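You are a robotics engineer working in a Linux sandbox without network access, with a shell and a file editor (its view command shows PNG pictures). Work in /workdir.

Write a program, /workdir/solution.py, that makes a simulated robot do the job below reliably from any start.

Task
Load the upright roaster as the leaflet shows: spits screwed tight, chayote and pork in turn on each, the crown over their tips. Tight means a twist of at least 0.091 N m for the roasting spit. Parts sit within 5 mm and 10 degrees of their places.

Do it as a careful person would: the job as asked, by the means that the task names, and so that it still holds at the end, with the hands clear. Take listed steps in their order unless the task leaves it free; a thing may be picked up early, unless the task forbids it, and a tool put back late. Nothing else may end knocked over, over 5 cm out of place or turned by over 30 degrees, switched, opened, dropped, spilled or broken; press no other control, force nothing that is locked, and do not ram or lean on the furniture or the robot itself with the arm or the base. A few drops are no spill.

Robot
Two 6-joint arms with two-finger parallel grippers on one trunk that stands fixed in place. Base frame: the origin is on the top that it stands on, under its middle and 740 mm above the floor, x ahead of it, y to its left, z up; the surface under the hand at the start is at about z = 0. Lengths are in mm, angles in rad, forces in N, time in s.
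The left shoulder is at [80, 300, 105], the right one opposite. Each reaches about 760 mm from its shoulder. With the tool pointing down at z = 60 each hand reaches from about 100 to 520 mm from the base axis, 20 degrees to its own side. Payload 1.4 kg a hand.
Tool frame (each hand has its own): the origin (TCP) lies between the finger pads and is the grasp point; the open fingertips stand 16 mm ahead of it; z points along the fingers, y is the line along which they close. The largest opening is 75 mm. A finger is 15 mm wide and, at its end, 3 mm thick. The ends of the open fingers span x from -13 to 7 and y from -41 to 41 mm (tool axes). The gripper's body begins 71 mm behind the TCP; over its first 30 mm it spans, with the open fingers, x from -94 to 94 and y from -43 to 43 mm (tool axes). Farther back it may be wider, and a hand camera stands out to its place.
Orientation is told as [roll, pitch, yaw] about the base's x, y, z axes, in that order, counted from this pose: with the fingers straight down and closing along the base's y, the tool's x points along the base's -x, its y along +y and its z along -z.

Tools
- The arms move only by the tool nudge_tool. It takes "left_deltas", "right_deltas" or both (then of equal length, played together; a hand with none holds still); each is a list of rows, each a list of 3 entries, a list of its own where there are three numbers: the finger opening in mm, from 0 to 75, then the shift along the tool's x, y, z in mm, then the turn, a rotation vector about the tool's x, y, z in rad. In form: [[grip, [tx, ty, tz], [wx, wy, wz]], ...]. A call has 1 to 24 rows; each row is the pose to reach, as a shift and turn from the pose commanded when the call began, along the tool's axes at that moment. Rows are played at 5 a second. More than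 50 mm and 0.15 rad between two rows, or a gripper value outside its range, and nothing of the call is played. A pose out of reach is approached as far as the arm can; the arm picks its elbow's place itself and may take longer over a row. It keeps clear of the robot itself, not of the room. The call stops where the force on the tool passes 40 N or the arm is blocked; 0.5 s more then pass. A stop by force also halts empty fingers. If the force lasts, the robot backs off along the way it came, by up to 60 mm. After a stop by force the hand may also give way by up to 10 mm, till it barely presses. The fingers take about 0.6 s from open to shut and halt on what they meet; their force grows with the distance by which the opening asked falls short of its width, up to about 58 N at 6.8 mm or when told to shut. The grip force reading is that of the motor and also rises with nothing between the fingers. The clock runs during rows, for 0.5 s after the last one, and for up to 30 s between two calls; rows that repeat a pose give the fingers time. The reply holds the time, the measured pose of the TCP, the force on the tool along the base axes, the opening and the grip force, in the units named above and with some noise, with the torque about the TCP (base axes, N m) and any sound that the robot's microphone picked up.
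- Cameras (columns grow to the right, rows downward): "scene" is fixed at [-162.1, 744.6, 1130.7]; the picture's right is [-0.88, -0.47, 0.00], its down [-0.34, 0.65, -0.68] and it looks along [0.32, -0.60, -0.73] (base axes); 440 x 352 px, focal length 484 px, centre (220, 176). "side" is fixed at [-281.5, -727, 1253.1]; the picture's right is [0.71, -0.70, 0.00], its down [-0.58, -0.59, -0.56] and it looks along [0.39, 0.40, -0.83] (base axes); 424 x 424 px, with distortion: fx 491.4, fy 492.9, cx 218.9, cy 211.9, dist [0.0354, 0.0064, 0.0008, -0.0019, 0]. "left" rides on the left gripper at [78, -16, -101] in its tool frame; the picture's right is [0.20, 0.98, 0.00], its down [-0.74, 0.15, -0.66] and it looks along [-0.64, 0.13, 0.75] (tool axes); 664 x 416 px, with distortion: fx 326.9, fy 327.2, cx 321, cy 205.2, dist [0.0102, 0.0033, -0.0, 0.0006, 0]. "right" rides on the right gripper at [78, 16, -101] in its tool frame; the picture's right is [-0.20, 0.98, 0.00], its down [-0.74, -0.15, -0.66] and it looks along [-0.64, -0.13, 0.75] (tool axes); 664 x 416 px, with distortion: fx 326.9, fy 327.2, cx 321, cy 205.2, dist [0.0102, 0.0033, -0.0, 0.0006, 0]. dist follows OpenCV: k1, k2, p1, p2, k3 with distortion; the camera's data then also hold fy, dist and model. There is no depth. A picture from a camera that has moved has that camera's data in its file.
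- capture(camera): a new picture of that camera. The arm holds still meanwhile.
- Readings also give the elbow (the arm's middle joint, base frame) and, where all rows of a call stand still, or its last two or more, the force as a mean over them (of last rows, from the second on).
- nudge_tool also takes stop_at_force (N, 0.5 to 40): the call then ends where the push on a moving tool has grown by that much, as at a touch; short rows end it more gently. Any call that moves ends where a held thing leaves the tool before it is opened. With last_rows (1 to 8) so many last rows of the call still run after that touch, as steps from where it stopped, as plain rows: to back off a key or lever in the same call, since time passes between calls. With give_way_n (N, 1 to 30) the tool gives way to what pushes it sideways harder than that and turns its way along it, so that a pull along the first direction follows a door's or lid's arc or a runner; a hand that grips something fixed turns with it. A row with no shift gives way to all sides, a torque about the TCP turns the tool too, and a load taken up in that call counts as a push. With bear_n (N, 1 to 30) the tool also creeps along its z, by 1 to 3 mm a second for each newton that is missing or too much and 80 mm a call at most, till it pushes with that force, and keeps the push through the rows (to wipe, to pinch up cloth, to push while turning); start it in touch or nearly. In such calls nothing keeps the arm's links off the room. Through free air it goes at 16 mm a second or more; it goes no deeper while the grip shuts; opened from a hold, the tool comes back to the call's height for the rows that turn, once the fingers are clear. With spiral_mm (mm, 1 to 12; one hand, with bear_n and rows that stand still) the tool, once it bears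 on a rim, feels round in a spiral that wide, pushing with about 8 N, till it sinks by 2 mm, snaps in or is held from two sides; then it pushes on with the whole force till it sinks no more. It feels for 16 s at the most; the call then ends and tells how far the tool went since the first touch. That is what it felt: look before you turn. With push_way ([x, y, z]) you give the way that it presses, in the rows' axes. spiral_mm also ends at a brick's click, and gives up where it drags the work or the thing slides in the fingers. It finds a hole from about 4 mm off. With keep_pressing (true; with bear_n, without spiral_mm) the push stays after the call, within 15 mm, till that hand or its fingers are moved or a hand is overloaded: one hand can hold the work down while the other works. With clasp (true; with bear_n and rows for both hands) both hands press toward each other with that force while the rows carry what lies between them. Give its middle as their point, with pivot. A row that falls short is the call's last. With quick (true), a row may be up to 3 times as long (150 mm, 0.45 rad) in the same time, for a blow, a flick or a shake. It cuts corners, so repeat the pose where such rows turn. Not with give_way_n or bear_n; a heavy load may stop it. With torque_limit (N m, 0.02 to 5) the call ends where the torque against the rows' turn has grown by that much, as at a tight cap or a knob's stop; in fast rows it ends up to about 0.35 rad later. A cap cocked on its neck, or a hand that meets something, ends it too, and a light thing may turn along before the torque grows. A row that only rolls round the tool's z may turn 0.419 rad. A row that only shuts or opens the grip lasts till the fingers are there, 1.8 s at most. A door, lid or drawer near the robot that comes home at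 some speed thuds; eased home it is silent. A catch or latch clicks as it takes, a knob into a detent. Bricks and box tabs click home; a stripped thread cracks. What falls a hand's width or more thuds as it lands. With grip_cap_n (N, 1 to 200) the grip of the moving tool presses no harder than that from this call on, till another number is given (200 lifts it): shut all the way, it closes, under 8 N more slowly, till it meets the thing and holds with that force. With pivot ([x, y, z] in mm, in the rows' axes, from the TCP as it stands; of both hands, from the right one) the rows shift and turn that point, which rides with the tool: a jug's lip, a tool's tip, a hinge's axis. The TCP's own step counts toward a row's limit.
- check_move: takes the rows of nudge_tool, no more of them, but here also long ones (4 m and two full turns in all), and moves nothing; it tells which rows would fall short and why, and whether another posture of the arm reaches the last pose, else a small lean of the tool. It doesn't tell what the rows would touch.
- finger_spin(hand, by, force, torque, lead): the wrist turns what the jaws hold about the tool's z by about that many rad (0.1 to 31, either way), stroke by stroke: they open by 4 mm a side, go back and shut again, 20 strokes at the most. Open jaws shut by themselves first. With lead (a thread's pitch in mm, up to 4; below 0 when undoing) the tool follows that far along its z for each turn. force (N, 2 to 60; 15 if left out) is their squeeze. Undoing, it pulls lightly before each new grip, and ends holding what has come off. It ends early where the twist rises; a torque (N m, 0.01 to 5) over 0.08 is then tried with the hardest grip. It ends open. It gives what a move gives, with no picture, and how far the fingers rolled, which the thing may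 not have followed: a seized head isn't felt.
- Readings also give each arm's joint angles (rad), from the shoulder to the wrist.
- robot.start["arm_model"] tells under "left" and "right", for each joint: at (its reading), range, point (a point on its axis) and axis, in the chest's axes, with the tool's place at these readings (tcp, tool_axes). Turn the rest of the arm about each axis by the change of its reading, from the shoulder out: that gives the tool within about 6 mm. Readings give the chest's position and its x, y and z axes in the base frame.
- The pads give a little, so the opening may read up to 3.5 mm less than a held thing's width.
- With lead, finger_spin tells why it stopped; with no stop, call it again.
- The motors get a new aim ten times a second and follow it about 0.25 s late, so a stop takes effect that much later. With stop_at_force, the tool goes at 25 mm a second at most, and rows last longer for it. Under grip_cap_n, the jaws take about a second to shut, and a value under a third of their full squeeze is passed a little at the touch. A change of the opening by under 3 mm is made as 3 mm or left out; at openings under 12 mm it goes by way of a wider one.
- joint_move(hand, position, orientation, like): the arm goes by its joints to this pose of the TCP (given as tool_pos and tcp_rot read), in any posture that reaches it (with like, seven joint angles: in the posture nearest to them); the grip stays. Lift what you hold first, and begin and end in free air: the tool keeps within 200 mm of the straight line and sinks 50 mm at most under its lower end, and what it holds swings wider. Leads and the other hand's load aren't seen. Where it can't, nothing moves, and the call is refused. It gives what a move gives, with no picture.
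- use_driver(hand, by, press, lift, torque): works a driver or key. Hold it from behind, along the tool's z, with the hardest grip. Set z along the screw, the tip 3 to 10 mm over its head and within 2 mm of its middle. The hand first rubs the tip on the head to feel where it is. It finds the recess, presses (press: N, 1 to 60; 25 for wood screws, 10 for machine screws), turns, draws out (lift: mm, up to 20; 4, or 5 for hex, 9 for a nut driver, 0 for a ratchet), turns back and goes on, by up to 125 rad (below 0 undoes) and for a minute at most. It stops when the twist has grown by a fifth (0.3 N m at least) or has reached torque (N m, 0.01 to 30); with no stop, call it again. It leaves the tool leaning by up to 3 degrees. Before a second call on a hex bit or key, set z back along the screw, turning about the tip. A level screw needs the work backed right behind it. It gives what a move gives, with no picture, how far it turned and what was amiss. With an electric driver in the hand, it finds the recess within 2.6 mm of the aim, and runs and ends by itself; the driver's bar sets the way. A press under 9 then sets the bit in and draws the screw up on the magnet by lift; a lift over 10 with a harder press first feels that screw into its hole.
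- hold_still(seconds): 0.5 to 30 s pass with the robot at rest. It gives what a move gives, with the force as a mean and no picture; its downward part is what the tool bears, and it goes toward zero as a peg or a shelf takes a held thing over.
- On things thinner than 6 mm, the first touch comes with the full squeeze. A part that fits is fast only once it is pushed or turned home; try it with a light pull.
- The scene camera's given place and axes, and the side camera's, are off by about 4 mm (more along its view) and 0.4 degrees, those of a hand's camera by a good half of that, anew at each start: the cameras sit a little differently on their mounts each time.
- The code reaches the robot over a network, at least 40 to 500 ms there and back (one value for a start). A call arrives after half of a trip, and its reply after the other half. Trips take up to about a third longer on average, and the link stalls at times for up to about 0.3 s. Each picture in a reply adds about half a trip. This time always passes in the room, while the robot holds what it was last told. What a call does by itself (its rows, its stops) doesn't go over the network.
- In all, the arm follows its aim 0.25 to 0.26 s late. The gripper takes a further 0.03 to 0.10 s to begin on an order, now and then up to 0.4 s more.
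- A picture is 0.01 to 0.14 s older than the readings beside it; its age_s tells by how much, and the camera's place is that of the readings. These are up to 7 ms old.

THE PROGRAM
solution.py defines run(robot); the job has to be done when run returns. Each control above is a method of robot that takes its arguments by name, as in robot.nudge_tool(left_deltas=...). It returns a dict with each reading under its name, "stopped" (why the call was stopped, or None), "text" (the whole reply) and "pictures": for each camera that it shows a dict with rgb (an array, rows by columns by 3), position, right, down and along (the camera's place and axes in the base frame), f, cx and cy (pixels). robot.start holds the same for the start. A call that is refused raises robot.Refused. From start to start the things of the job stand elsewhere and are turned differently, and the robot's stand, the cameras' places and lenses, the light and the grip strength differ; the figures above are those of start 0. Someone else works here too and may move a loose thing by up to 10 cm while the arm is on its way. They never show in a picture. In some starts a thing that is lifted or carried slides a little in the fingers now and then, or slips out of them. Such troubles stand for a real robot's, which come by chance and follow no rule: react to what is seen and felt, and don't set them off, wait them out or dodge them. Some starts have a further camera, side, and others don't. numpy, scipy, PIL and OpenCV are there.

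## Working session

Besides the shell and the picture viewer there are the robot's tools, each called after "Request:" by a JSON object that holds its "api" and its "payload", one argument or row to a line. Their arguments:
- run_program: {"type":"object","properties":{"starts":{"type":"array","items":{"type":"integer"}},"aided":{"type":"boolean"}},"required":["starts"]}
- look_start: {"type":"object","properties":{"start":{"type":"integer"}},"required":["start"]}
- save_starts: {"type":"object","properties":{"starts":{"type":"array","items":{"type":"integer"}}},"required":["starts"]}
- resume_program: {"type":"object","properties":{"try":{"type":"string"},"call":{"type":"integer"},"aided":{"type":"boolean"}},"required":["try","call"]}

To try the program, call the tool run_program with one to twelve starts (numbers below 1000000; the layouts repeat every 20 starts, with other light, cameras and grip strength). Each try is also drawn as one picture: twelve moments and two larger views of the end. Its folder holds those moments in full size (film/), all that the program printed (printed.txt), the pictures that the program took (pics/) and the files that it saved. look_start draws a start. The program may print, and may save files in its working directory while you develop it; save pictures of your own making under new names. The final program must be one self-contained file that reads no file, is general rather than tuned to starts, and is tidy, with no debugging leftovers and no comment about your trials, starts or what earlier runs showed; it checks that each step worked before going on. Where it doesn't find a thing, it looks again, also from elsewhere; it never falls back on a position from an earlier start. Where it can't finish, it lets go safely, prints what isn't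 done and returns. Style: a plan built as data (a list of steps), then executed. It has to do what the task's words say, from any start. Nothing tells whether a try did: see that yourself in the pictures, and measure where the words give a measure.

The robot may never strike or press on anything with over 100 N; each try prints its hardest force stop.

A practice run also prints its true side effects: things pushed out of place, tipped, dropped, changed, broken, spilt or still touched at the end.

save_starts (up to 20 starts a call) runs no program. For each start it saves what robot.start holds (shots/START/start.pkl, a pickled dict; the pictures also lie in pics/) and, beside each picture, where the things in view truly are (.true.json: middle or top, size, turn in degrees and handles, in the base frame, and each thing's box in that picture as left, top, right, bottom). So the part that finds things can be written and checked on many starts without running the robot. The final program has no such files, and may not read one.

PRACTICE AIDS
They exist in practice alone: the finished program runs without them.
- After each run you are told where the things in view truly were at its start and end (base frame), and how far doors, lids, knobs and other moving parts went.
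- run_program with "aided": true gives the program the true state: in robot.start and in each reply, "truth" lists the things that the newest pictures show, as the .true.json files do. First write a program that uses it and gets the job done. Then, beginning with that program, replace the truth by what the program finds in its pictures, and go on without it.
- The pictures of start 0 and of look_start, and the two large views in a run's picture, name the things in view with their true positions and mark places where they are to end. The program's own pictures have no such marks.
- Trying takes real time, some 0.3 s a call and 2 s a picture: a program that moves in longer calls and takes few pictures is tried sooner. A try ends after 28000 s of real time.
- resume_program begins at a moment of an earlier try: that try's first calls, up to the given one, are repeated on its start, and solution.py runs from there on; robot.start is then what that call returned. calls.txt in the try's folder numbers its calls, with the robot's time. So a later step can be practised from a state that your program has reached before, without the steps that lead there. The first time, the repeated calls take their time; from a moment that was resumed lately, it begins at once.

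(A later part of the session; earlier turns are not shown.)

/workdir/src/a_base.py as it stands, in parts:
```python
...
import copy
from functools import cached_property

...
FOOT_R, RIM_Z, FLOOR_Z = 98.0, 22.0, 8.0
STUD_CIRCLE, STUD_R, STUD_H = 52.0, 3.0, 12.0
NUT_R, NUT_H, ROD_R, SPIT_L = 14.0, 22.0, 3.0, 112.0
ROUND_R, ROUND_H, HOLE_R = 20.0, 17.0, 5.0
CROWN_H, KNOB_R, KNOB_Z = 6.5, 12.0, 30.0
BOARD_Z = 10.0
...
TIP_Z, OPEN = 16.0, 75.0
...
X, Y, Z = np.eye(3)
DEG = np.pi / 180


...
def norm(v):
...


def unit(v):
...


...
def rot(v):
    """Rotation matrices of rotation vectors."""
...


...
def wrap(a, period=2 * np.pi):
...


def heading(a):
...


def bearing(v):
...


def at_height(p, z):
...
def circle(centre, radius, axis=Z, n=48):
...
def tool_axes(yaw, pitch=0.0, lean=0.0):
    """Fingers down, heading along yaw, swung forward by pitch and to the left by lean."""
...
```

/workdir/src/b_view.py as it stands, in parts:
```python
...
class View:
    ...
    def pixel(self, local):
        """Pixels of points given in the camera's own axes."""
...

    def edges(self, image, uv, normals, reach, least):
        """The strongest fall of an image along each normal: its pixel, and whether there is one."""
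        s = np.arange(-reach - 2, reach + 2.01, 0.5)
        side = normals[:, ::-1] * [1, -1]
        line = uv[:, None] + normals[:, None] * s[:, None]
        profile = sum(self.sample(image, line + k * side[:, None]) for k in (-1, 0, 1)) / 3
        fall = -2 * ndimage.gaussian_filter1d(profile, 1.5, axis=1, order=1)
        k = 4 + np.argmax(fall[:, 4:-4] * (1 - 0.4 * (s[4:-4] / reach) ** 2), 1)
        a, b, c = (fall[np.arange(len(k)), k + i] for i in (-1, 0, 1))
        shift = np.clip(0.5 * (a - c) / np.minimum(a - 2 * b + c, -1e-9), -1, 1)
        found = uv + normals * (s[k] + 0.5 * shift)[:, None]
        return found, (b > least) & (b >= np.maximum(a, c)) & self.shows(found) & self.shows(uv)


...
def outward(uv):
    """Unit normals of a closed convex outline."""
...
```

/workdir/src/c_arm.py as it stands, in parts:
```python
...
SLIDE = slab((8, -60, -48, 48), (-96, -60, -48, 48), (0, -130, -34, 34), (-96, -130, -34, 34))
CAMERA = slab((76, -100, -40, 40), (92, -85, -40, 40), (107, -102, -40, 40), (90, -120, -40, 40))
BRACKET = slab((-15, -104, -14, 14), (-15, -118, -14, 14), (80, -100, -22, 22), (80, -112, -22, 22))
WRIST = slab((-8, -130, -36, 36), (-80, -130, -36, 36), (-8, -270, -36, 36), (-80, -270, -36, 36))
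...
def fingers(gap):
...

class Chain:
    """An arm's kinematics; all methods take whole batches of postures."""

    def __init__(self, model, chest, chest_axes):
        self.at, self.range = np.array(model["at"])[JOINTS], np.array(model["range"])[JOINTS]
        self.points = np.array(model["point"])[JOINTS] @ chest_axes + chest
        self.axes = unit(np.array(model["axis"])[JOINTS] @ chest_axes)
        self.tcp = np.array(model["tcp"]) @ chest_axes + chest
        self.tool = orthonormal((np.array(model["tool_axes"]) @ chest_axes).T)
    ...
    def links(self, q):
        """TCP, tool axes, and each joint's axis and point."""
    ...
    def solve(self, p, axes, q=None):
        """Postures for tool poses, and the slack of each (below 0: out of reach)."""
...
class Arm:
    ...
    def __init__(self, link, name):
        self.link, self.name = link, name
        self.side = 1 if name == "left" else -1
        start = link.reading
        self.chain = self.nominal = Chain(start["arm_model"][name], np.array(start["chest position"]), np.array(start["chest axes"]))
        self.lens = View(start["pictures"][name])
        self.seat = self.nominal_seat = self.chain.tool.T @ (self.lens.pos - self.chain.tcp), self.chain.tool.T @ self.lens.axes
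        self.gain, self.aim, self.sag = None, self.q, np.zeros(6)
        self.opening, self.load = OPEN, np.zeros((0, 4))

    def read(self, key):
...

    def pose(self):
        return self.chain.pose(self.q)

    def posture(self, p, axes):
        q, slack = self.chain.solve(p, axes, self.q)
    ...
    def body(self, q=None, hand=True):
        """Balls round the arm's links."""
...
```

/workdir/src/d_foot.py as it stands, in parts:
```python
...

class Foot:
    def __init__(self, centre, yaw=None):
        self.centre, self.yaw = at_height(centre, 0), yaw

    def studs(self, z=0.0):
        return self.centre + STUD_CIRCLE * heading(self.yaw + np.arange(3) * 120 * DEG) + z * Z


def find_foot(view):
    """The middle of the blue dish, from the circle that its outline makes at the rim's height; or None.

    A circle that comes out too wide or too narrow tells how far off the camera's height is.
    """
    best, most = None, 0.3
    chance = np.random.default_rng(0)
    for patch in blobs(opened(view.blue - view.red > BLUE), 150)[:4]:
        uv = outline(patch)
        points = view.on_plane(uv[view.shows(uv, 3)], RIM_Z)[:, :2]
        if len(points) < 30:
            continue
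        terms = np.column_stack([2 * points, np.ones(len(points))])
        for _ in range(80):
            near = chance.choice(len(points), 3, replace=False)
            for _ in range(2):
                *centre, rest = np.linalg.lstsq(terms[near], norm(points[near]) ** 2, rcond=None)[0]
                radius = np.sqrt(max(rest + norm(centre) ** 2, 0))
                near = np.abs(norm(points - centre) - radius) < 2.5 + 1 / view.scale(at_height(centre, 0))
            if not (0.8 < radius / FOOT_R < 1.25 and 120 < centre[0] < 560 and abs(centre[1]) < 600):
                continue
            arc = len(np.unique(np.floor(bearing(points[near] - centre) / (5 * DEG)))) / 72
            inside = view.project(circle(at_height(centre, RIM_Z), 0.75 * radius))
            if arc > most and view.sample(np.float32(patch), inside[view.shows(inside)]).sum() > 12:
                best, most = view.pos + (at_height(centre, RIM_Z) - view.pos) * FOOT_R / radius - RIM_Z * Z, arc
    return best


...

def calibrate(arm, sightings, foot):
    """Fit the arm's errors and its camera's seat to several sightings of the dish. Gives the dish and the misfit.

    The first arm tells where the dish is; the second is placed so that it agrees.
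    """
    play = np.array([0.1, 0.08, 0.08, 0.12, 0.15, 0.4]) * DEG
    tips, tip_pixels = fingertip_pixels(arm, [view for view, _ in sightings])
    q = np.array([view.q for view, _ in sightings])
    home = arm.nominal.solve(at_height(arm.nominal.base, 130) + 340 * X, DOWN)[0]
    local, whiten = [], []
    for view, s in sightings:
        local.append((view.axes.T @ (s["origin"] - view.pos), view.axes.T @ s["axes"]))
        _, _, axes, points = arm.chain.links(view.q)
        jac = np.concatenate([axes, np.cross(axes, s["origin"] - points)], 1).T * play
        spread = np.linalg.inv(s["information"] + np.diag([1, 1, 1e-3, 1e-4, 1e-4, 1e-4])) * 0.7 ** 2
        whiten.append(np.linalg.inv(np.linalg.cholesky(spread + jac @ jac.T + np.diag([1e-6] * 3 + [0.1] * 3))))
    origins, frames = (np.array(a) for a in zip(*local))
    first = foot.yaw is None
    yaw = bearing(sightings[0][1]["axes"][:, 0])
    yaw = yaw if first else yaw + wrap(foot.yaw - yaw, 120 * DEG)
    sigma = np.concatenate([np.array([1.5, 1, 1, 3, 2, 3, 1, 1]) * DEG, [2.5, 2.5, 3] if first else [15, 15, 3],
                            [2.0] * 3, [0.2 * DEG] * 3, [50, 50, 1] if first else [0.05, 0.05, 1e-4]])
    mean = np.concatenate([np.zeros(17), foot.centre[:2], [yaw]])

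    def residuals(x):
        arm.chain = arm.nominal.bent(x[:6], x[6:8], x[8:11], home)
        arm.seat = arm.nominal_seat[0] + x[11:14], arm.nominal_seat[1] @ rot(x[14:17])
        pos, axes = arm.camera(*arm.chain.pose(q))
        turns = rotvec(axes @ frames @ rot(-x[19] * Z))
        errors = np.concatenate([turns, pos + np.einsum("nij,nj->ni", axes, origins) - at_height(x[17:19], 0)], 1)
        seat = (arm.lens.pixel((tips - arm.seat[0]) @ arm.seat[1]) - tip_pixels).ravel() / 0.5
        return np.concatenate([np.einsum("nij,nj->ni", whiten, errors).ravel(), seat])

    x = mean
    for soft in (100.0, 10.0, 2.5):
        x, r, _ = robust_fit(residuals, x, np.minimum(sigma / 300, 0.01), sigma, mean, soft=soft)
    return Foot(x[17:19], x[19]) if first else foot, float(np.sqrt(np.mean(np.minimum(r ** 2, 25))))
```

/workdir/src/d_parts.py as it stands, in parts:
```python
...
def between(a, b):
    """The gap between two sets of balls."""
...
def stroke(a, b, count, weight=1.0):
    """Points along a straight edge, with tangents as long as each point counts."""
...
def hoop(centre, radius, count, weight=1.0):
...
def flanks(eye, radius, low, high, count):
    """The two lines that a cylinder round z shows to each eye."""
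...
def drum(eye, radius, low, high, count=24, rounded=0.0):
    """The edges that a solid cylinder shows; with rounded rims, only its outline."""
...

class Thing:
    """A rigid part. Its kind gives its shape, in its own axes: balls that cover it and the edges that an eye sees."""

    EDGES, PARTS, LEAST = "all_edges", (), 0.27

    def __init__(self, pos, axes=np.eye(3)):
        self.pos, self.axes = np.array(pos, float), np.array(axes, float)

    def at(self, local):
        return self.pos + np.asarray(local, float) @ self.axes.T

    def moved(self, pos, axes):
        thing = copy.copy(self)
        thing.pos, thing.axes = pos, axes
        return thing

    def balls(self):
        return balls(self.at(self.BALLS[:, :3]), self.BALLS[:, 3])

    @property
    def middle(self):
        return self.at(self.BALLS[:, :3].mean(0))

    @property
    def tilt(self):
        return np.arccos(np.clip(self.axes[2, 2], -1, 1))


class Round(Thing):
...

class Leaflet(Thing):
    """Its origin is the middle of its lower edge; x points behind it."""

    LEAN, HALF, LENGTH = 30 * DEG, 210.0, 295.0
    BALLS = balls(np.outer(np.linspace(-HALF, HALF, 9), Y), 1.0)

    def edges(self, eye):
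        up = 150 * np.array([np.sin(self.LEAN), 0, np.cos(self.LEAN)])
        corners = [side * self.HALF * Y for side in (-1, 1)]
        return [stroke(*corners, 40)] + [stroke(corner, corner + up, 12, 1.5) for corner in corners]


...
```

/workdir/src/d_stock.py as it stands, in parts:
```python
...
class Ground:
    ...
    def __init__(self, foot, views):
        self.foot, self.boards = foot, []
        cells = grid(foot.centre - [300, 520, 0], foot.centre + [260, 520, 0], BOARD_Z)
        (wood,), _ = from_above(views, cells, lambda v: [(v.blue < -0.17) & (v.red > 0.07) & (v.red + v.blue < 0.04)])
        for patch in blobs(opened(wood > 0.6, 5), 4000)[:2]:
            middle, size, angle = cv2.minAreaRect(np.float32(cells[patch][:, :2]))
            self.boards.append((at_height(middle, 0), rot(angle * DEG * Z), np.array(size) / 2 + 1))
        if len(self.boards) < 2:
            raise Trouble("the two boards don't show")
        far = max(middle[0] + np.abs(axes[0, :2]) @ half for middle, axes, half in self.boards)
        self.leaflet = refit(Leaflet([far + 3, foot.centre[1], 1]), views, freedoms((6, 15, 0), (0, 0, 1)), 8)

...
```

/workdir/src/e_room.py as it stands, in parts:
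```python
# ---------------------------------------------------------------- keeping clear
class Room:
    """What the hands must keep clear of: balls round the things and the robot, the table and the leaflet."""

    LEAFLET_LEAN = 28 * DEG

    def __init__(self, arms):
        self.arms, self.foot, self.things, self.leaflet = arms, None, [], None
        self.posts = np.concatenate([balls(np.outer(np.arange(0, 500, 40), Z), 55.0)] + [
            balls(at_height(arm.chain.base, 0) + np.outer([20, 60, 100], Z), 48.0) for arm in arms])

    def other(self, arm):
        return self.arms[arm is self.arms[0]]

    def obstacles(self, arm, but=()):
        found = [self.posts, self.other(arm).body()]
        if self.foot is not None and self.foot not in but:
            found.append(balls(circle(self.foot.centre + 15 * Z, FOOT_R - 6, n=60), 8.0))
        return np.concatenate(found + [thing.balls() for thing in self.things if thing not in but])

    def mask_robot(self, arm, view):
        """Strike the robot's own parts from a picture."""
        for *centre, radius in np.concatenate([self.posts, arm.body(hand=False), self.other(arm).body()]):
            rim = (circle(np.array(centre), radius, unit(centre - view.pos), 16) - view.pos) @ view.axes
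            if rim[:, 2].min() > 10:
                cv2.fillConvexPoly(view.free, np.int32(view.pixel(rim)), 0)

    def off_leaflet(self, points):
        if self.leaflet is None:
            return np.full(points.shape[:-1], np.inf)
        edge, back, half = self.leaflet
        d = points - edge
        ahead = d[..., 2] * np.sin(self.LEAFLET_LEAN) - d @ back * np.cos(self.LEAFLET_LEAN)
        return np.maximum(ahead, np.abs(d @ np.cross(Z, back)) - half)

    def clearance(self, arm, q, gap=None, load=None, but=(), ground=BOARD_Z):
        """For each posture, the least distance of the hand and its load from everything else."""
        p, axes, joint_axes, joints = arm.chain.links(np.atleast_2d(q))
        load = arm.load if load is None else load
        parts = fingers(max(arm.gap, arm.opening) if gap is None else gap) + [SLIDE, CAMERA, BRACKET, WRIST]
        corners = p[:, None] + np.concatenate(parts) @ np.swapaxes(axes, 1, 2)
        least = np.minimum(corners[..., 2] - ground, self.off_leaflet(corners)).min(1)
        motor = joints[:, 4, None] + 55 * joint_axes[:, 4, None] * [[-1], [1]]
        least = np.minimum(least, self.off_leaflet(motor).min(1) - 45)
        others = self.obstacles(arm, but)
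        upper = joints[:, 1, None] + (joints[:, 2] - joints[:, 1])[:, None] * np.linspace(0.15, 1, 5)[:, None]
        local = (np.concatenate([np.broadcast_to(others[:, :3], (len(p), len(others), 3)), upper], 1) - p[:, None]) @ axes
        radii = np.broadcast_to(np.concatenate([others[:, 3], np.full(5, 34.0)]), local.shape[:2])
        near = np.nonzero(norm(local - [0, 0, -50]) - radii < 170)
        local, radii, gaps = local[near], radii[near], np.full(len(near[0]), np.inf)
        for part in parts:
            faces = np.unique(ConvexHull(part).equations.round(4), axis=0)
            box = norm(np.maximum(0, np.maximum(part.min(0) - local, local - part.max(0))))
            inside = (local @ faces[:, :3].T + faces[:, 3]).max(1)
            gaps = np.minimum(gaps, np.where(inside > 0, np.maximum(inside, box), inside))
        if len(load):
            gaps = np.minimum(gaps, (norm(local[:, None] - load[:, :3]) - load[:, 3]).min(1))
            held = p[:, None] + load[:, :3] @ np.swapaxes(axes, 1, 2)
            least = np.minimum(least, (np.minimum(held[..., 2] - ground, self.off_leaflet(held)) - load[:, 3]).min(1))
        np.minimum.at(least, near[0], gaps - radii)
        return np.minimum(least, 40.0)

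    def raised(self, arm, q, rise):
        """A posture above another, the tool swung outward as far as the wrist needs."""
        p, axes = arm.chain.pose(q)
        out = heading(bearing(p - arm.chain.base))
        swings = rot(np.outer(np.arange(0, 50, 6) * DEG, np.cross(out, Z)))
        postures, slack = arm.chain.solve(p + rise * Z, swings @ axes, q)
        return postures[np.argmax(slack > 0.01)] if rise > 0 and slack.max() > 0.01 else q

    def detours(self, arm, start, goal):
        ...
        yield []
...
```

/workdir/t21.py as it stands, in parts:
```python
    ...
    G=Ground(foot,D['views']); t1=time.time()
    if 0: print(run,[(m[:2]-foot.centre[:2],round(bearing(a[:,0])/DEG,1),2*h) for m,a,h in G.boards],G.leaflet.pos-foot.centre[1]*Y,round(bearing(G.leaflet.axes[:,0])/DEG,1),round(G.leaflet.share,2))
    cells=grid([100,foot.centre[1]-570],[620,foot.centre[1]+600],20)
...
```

```bash
cd /workdir
python3 - <<'E'
s=open('src/d_parts.py').read()
i=s.index('class Thing:'); j=s.index('class Leaflet')
s=s[:i]+'''def grips(heights, yaws, pitches, best_pitch):
    """Ways to hold a thing round its axis: the pads' heights, the tool's axes, and a cost for each."""
    height, yaw, pitch = (a.ravel() for a in np.meshgrid(heights, yaws, pitches))
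    cost = ((pitch - best_pitch) / 20) ** 2 + ((height - heights[0]) / 30) ** 2 + ((yaw - yaws[0]) / 40) ** 2
    return height, tool_axes(yaw * DEG, pitch * DEG), cost


class Thing:
    """A rigid part. Its kind gives its shape, in its own axes: balls that cover it and the edges that an eye sees."""

    EDGES, PARTS, LEAST = "all_edges", (), 0.27

    def __init__(self, pos, axes=np.eye(3)):
        self.pos, self.axes = np.array(pos, float), np.array(axes, float)

    def at(self, local):
        return self.pos + np.asarray(local, float) @ self.axes.T

    def moved(self, pos, axes):
        thing = copy.copy(self)
        thing.pos, thing.axes = pos, axes
        return thing

    def seen_from(self, p, axes):
        return self.moved((self.pos - p) @ axes, axes.T @ self.axes)

    def carried_by(self, p, axes):
        return self.moved(p + axes @ self.pos, axes @ self.axes)

    def adopt(self, other):
        self.pos, self.axes = other.pos, other.axes

    def balls(self):
        return balls(self.at(self.BALLS[:, :3]), self.BALLS[:, 3])

    @property
    def middle(self):
        return self.at(self.BALLS[:, :3].mean(0))

    @property
    def tilt(self):
        return np.arccos(np.clip(self.axes[2, 2], -1, 1))

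    def holds(self):
        """Tool poses for each way to hold the thing, at each turn in which it looks the same."""
        height, axes, _ = self.GRIPS
        axes = self.axes @ rot(np.outer(np.arange(self.TURNS) * 2 * np.pi / self.TURNS, Z)) @ axes[:, None]
        return self.at(np.outer(height, Z))[:, None] - axes @ PAD, axes


class Round(Thing):
    """Its origin is its middle; the hole runs along z."""

    EDGES, TURNS, BOTTOM, TOP = "colour_edges", 24, -ROUND_H / 2, ROUND_H / 2
    WIDTH, OPENING, SQUEEZE = 39.0, 54.0, 3
    GRIPS = grips([0.0], [0], range(-25, 36, 5), 10)
    BALLS = np.concatenate([balls(circle(0 * Z, 12.5, n=10), 8.5), balls(0 * Z, 8.5)])

    def edges(self, eye):
        mouth, tangents = hoop(0 * Z, HOLE_R - 0.3, 12, 1.5)
        return drum(eye, ROUND_R, self.BOTTOM, self.TOP, 30, 3.0) + [(mouth + np.sign(eye[:, None, 2:]) * 7.5 * Z, tangents)]


class Chayote(Round):
    name = "chayote round"

    @staticmethod
    def colour(view):
        return (view.red < 0.07 + 0.1 * view.blue) & (view.blue < -0.2)


class Pork(Round):
    name = "pork round"

    @staticmethod
    def colour(view):
        return (view.red + 0.6 * view.blue > 0.2) & (view.blue > -0.17) & (view.red > 0.2)


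class Nut(Thing):
    LEAST = 0.2
    BALLS = np.concatenate([balls(circle(z * Z, 8, n=6), 7.0) for z in (7, 15)])

    def edges(self, eye):
        return drum(eye, NUT_R - 0.3, 0.3, NUT_H - 0.3)


class Facets(Nut):
    def edges(self, eye):
        points, tangents = stroke(2 * Z, 17 * Z, 2)
        return [(points + NUT_R * heading(bearing(eye) + a * DEG)[:, None], tangents) for a in range(-50, 51, 20)]


class Rod(Thing):
    BALLS = balls(np.outer(np.arange(25, 110, 6), Z), 3.5)

    def edges(self, eye, low=NUT_H + 2):
        return flanks(eye, ROD_R, low, SPIT_L - 5, 12) + flanks(eye, ROD_R / 2, SPIT_L - 4, SPIT_L, 2)


class Spit(Thing):
    """Its origin is the middle of the nut's underside; z runs to the tip."""

    name, PARTS, LEAST = "spit", (Nut, Facets, Rod), 0.24
    TURNS, BOTTOM, TOP = 36, 0.0, SPIT_L
    WIDTH, OPENING, SQUEEZE = 6.0, 26.0, 200
    GRIPS = grips([80.0, 68.0, 56.0, 92.0], [0], range(-10, 26, 5), 0)
    BALLS = np.concatenate([Nut.BALLS, Rod.BALLS])

    def edges(self, eye):
        return [edge for part in self.PARTS for edge in part.edges(self, eye)]


class Crown(Thing):
    """Its origin is the middle of its underside; one eye lies along x."""

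    name, TURNS, BOTTOM, TOP = "crown", 3, 0.0, KNOB_Z
    WIDTH, OPENING, SQUEEZE = 23.5, 40.0, 30
    GRIPS = grips([21.0], [0, 15, -15, 30, -30, 45, -45, 60], range(-10, 31, 5), 10)
    BALLS = np.concatenate([balls(circle(2 * Z, r, n=3), 6.0) for r in (16, 26, 36)] + [balls([[0, 0, 8], [0, 0, 20]], 13)]
                           + [balls(circle(eye, 8, n=6), 4.5) for eye in circle(3 * Z, STUD_CIRCLE, n=3)])

    def edges(self, eye):
        middle = STUD_CIRCLE * X + CROWN_H * Z
        arm = [hoop(middle, 12, 14), hoop(middle, 4.4, 10, 1.5)] + [stroke([18, y, 5], [40, y, 5], 3) for y in (-6.2, 6.2)]
        turns = rot(np.outer(np.arange(3) * 120 * DEG, Z))
        return drum(eye, KNOB_R, 16, KNOB_Z, 18, 2.0) + [(p @ turn.T, t @ turn.T) for turn in turns for p, t in arm]


class Roaster(Thing):
    """The foot with what has been put on it. Its origin is on the table; the first stud lies along x."""

    STUDS = circle(FLOOR_Z * Z, STUD_CIRCLE, n=3)
    BALLS = balls(circle(15 * Z, FOOT_R - 6, n=60), 8.0)

    def __init__(self, pos, yaw=0.0):
        super().__init__(at_height(pos, 0), rot(yaw * Z))
        self.stacks, self.crowned = ([], [], []), False

    def level(self, k):
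        """The height of the place for the next part on a stud."""
        return FLOOR_Z + (NUT_H + ROUND_H * (len(self.stacks[k]) - 1) if self.stacks[k] else 0)

    def place(self, kind, k):
        """A part in its place: next on a stud, or, with no stud named, over all three."""
        return kind(at_height(self.pos if k is None else self.at(self.STUDS[k]), self.level(k or 0) - kind.BOTTOM), self.axes)

    def balls(self):
        local = [self.BALLS] + [balls(circle(self.level(0) * Z, r, n=3), 18.0) for r in (0, 25, 52) if self.crowned]
        for k, stud in enumerate(self.STUDS):
            local.append(Spit(stud).balls() if self.stacks[k] else balls(stud + 8 * Z, 4.0))
            local += [Round(stud + (NUT_H + ROUND_H * (i + 0.5)) * Z).balls() for i in range(len(self.stacks[k]) - 1)]
        local = np.concatenate(local)
        return balls(self.at(local[:, :3]), local[:, 3])

    def edges(self, eye):
        found = [hoop(RIM_Z * Z, FOOT_R, 90, 0.5)]
        for k, stud in enumerate(self.STUDS):
            if self.stacks[k]:
                edges = Rod.edges(self, eye - stud, self.level(k) - FLOOR_Z + 1)
            else:
                edges = [(p, 2 * t) for p, t in drum(eye - stud, STUD_R, 0, STUD_H, 12, 0.5)]
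            found += [(p + stud, t) for p, t in edges]
        return found


'''+s[j:]
open('src/d_parts.py','w').write(s)

s=open('src/a_base.py').read()
s=s.replace("DEG = np.pi / 180\n","PAD = 10.0 * Z\nDEG = np.pi / 180\n")
s=s.replace("from functools import cached_property","from functools import cached_property, lru_cache")
open('src/a_base.py','w').write(s)

s=open('src/d_foot.py').read()
i=s.index('class Foot:'); j=s.index('def find_foot')
s=s[:i]+s[j:]
s=s.replace('def calibrate(arm, sightings, foot):','def calibrate(arm, sightings, foot, first):')
s=s.replace("    first = foot.yaw is None\n","")
s=s.replace("wrap(foot.yaw - yaw, 120 * DEG)","wrap(bearing(foot.axes[:, 0]) - yaw, 120 * DEG)").replace("foot.centre[:2]","foot.pos[:2]")
s=s.replace("return Foot(x[17:19], x[19]) if first else foot,","return Roaster(x[17:19], x[19]) if first else foot,")
open('src/d_foot.py','w').write(s)

s=open('src/d_stock.py').read()
s=s.replace("foot.centre","foot.pos")
s=s.replace('''        far = max(''','''        middle = max((middle for middle, _, _ in self.boards), key=lambda middle: middle[1])
        self.pegs = balls(middle + [[111, y, BOARD_Z + 5] for y in (-70, 10, 90)], 5.0)
        far = max(''')
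open('src/d_stock.py','w').write(s)

s=open('src/c_arm.py').read()
s=s.replace('''class Chain:''','''@lru_cache(maxsize=None)
def hand_shape(gap):
    """The hand's convex pieces as (lowest corner, highest corner, faces), and points on their edges."""
    parts = fingers(gap) + [SLIDE, CAMERA, BRACKET, WRIST]
    hulls = [(part.min(0), part.max(0), np.unique(ConvexHull(part).equations.round(4), axis=0)) for part in parts]
    blades = [part[2:4] + t * (part[6:8] - part[2:4]) for part in parts[0:4:2] for t in (0.25, 0.5, 0.75)]
    return hulls, np.concatenate(parts + blades)


class Chain:''')
s=s.replace("self.opening, self.load = OPEN, np.zeros((0, 4))","self.opening, self.held = OPEN, None")
s=s.replace('''    def pose(self):
        return self.chain.pose(self.q)

''','''    @property
    def load(self):
        """Balls round what the hand holds, in tool axes."""
        return np.zeros((0, 4)) if self.held is None else self.held.balls()

    def pose(self):
        return self.chain.pose(self.q)

''')
open('src/c_arm.py','w').write(s)

s=open('src/b_view.py').read()
s=s.replace('''    def edges(self, image''','''    def without(self, balls):
        """This picture with what some balls hide struck from it."""
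        view = copy.copy(self)
        view.free = self.free.copy()
        for *centre, radius in balls:
            rim = (circle(np.array(centre), radius, unit(centre - self.pos), 16) - self.pos) @ self.axes
            if rim[:, 2].min() > 10:
                cv2.fillConvexPoly(view.free, np.int32(np.round(self.pixel(rim))), 0)
        return view

    def edges(self, image''')
open('src/b_view.py','w').write(s)

s=open('src/e_room.py').read()
i=s.index('class Room'); j=s.index('    def raised')
s=s[:i]+'''class Room:
    """What the hands must keep clear of: balls round the things and the robot, the ground and the leaflet."""

    def __init__(self, arms):
        self.arms, self.roaster, self.ground, self.things = arms, None, None, []
        self.posts = np.concatenate([balls(np.outer(np.arange(0, 500, 40), Z), 55.0)] + [
            balls(at_height(arm.chain.base, 0) + np.outer([20, 60, 100], Z), 48.0) for arm in arms])

    def other(self, arm):
        return self.arms[arm is self.arms[0]]

    def clutter(self, but=()):
        """Balls round all that is on the table."""
        found = [thing.balls() for thing in [self.roaster, *self.things] if thing is not None and thing not in but]
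        return np.concatenate(found + [self.posts] + ([self.ground.pegs] if self.ground else []))

    def off_leaflet(self, points):
        """How far points are from the leaflet; till that is measured, from a wall behind the roaster."""
        if self.roaster is None:
            return np.full(points.shape[:-1], np.inf)
        leaflet = self.ground.leaflet if self.ground else Leaflet(self.roaster.pos + (FOOT_R + 25) * X)
        x, y, z = np.moveaxis((points - leaflet.pos) @ leaflet.axes, -1, 0)
        ahead = z * np.sin(Leaflet.LEAN - DEG) - x * np.cos(Leaflet.LEAN - DEG)
        return np.maximum(ahead, np.abs(y) - Leaflet.HALF - 4) if self.ground else ahead

    def clearance(self, arm, q, gap=None, load=None, but=(), floor=BOARD_Z):
        """For each posture, the least distance of the hand and its load from everything else.

        With no floor given, the ground's true shape counts, and the fingertips and the load may touch it.
        """
        p, axes, joint_axes, joints = arm.chain.links(np.atleast_2d(q))
        load = arm.load if load is None else load
        hulls, points = hand_shape(round(max(arm.gap, arm.opening) if gap is None else gap))
        corners = p[:, None] + points @ np.swapaxes(axes, 1, 2)
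        ground = self.ground.height(corners, 2.0) - 8 * np.clip(points[:, 2] / TIP_Z, 0, 1) if floor is None else floor
        least = np.minimum(corners[..., 2] - ground, self.off_leaflet(corners)).min(1)
        motor = joints[:, 4, None] + 55 * joint_axes[:, 4, None] * [[-1], [1]]
        least = np.minimum(least, self.off_leaflet(motor).min(1) - 45)
        others = np.concatenate([self.clutter(but), self.other(arm).body(self.other(arm).bound)])
        upper = joints[:, 1, None] + (joints[:, 2] - joints[:, 1])[:, None] * np.linspace(0.15, 1, 5)[:, None]
        local = (np.concatenate([np.broadcast_to(others[:, :3], (len(p), len(others), 3)), upper], 1) - p[:, None]) @ axes
        radii = np.broadcast_to(np.concatenate([others[:, 3], np.full(5, 34.0)]), local.shape[:2])
        for low, high, faces in hulls:
            box = norm(np.maximum(0, np.maximum(low - local, local - high)))
            near = np.nonzero(box - radii < least[:, None].clip(0.1, 40))
            inside = (local[near] @ faces[:, :3].T + faces[:, 3]).max(1)
            np.minimum.at(least, near[0], np.where(inside > 0, np.maximum(inside, box[near]), inside) - radii[near])
        if len(load):
            near = np.nonzero(norm(local - load[:, :3].mean(0)) - radii < 130)
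            np.minimum.at(least, near[0], between(balls(local[near], radii[near])[:, None], load))
            held = p[:, None] + load[:, :3] @ np.swapaxes(axes, 1, 2)
            above = np.inf if floor is None else held[..., 2] - floor
            least = np.minimum(least, (np.minimum(above, self.off_leaflet(held)) - load[:, 3]).min(1))
        return np.minimum(least, 40.0)

    def costs(self, arm, p, axes, lifts, gap, load=np.zeros((0, 4)), but=(), least=2.5):
        """How awkward it is to work at each pose and at some heights above it; infinite where it can't be done."""
        cost, way = np.full(p.shape[:-1], np.inf), np.stack([p + lift * Z for lift in lifts])
        q, slack = arm.chain.solve(way, axes)
        slack = slack.min(0)
        good = slack > 0.02
        if good.any():
            parts = np.array_split(q[:, good].reshape(-1, 6), 1 + good.sum() // 100)
            clear = np.concatenate([self.clearance(arm, part, gap, load, but, None) for part in parts]).reshape(len(lifts), -1).min(0)
            cost[good] = np.where(clear > least, 0.08 / slack[good] + 8 / np.clip(clear, 1, 15), np.inf)
        return cost

'''+s[j:]
open('src/e_room.py','w').write(s)
E
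sed -n 1,200p t1.py | head -60
```

```text
import pickle,sys,time
from lib import *
np.set_printoptions(precision=2,suppress=True,linewidth=170)
class Fake:
    Refused=KeyError
    def __init__(s,st): s.start=st
    def capture(s,camera): return s.o
def views(run,h,L=None):
    L=L or pickle.load(open(f'runs/{run}/log.pkl','rb')); rb=Fake(L[0][2]); link=Link(rb); arm=Arm(link,h); V=[]
    for n,k,o in L[1:]:
        if n=='capture':
            if k['camera']==h: rb.o=o; V.append(arm.look())
        elif 'left_tool_pos' in o: link.reading.update(o)
    return arm,V,L[0][2]
if __name__=='__main__':
  for run in ('003_start5','003_start4','003_start11'):
    for h in HANDS:
        arm,V,st=views(run,h); t=time.time()
        cs=[find_foot(v) for v in V]; print('time',(time.time()-t)/len(V))
        G=[table_gain(v,c) for v,c in zip(V,cs) if c is not None]; G=np.array([g for g in G if g is not None]); arm.gain=np.median(G,0)
        S=[];yaw=None
        for v,c in zip(V,cs):
            if c is None: continue
            v.balance(arm.gain); s=sight_foot(v,c,yaw)
            if s and s['studs']>=2: S.append((v,s)); yaw=bearing(s['axes'][:,0])
        f0=[t for t in st['truth'] if t['name']=='roaster foot'][0]['centre']
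        print(run,h,'found',sum(c is not None for c in cs),len(S),len(V),'gain',arm.gain,G.std(0),'spread',np.mean([s['spread'] for v,s in S]))
        o0=arm.offset.copy()
        for sub in (S,S[::2],S[1::2]):
            arm.offset=o0*0; arm.mount_shift=np.zeros(3); arm.mount_turn=np.zeros(3)
            f,rms=calibrate(arm,sub,Foot(f0)); print('  ',len(sub),arm.offset/DEG,arm.mount_shift,arm.mount_turn/DEG,f.centre[:2]-f0[:2],'%.1f %.2f'%(f.yaw/DEG,rms))
  v=V[3]; im=v.rgb.copy(); im[v.free==0]*=[1,2,1]; cv2.imwrite('v/a.png',im[...,::-1])
```

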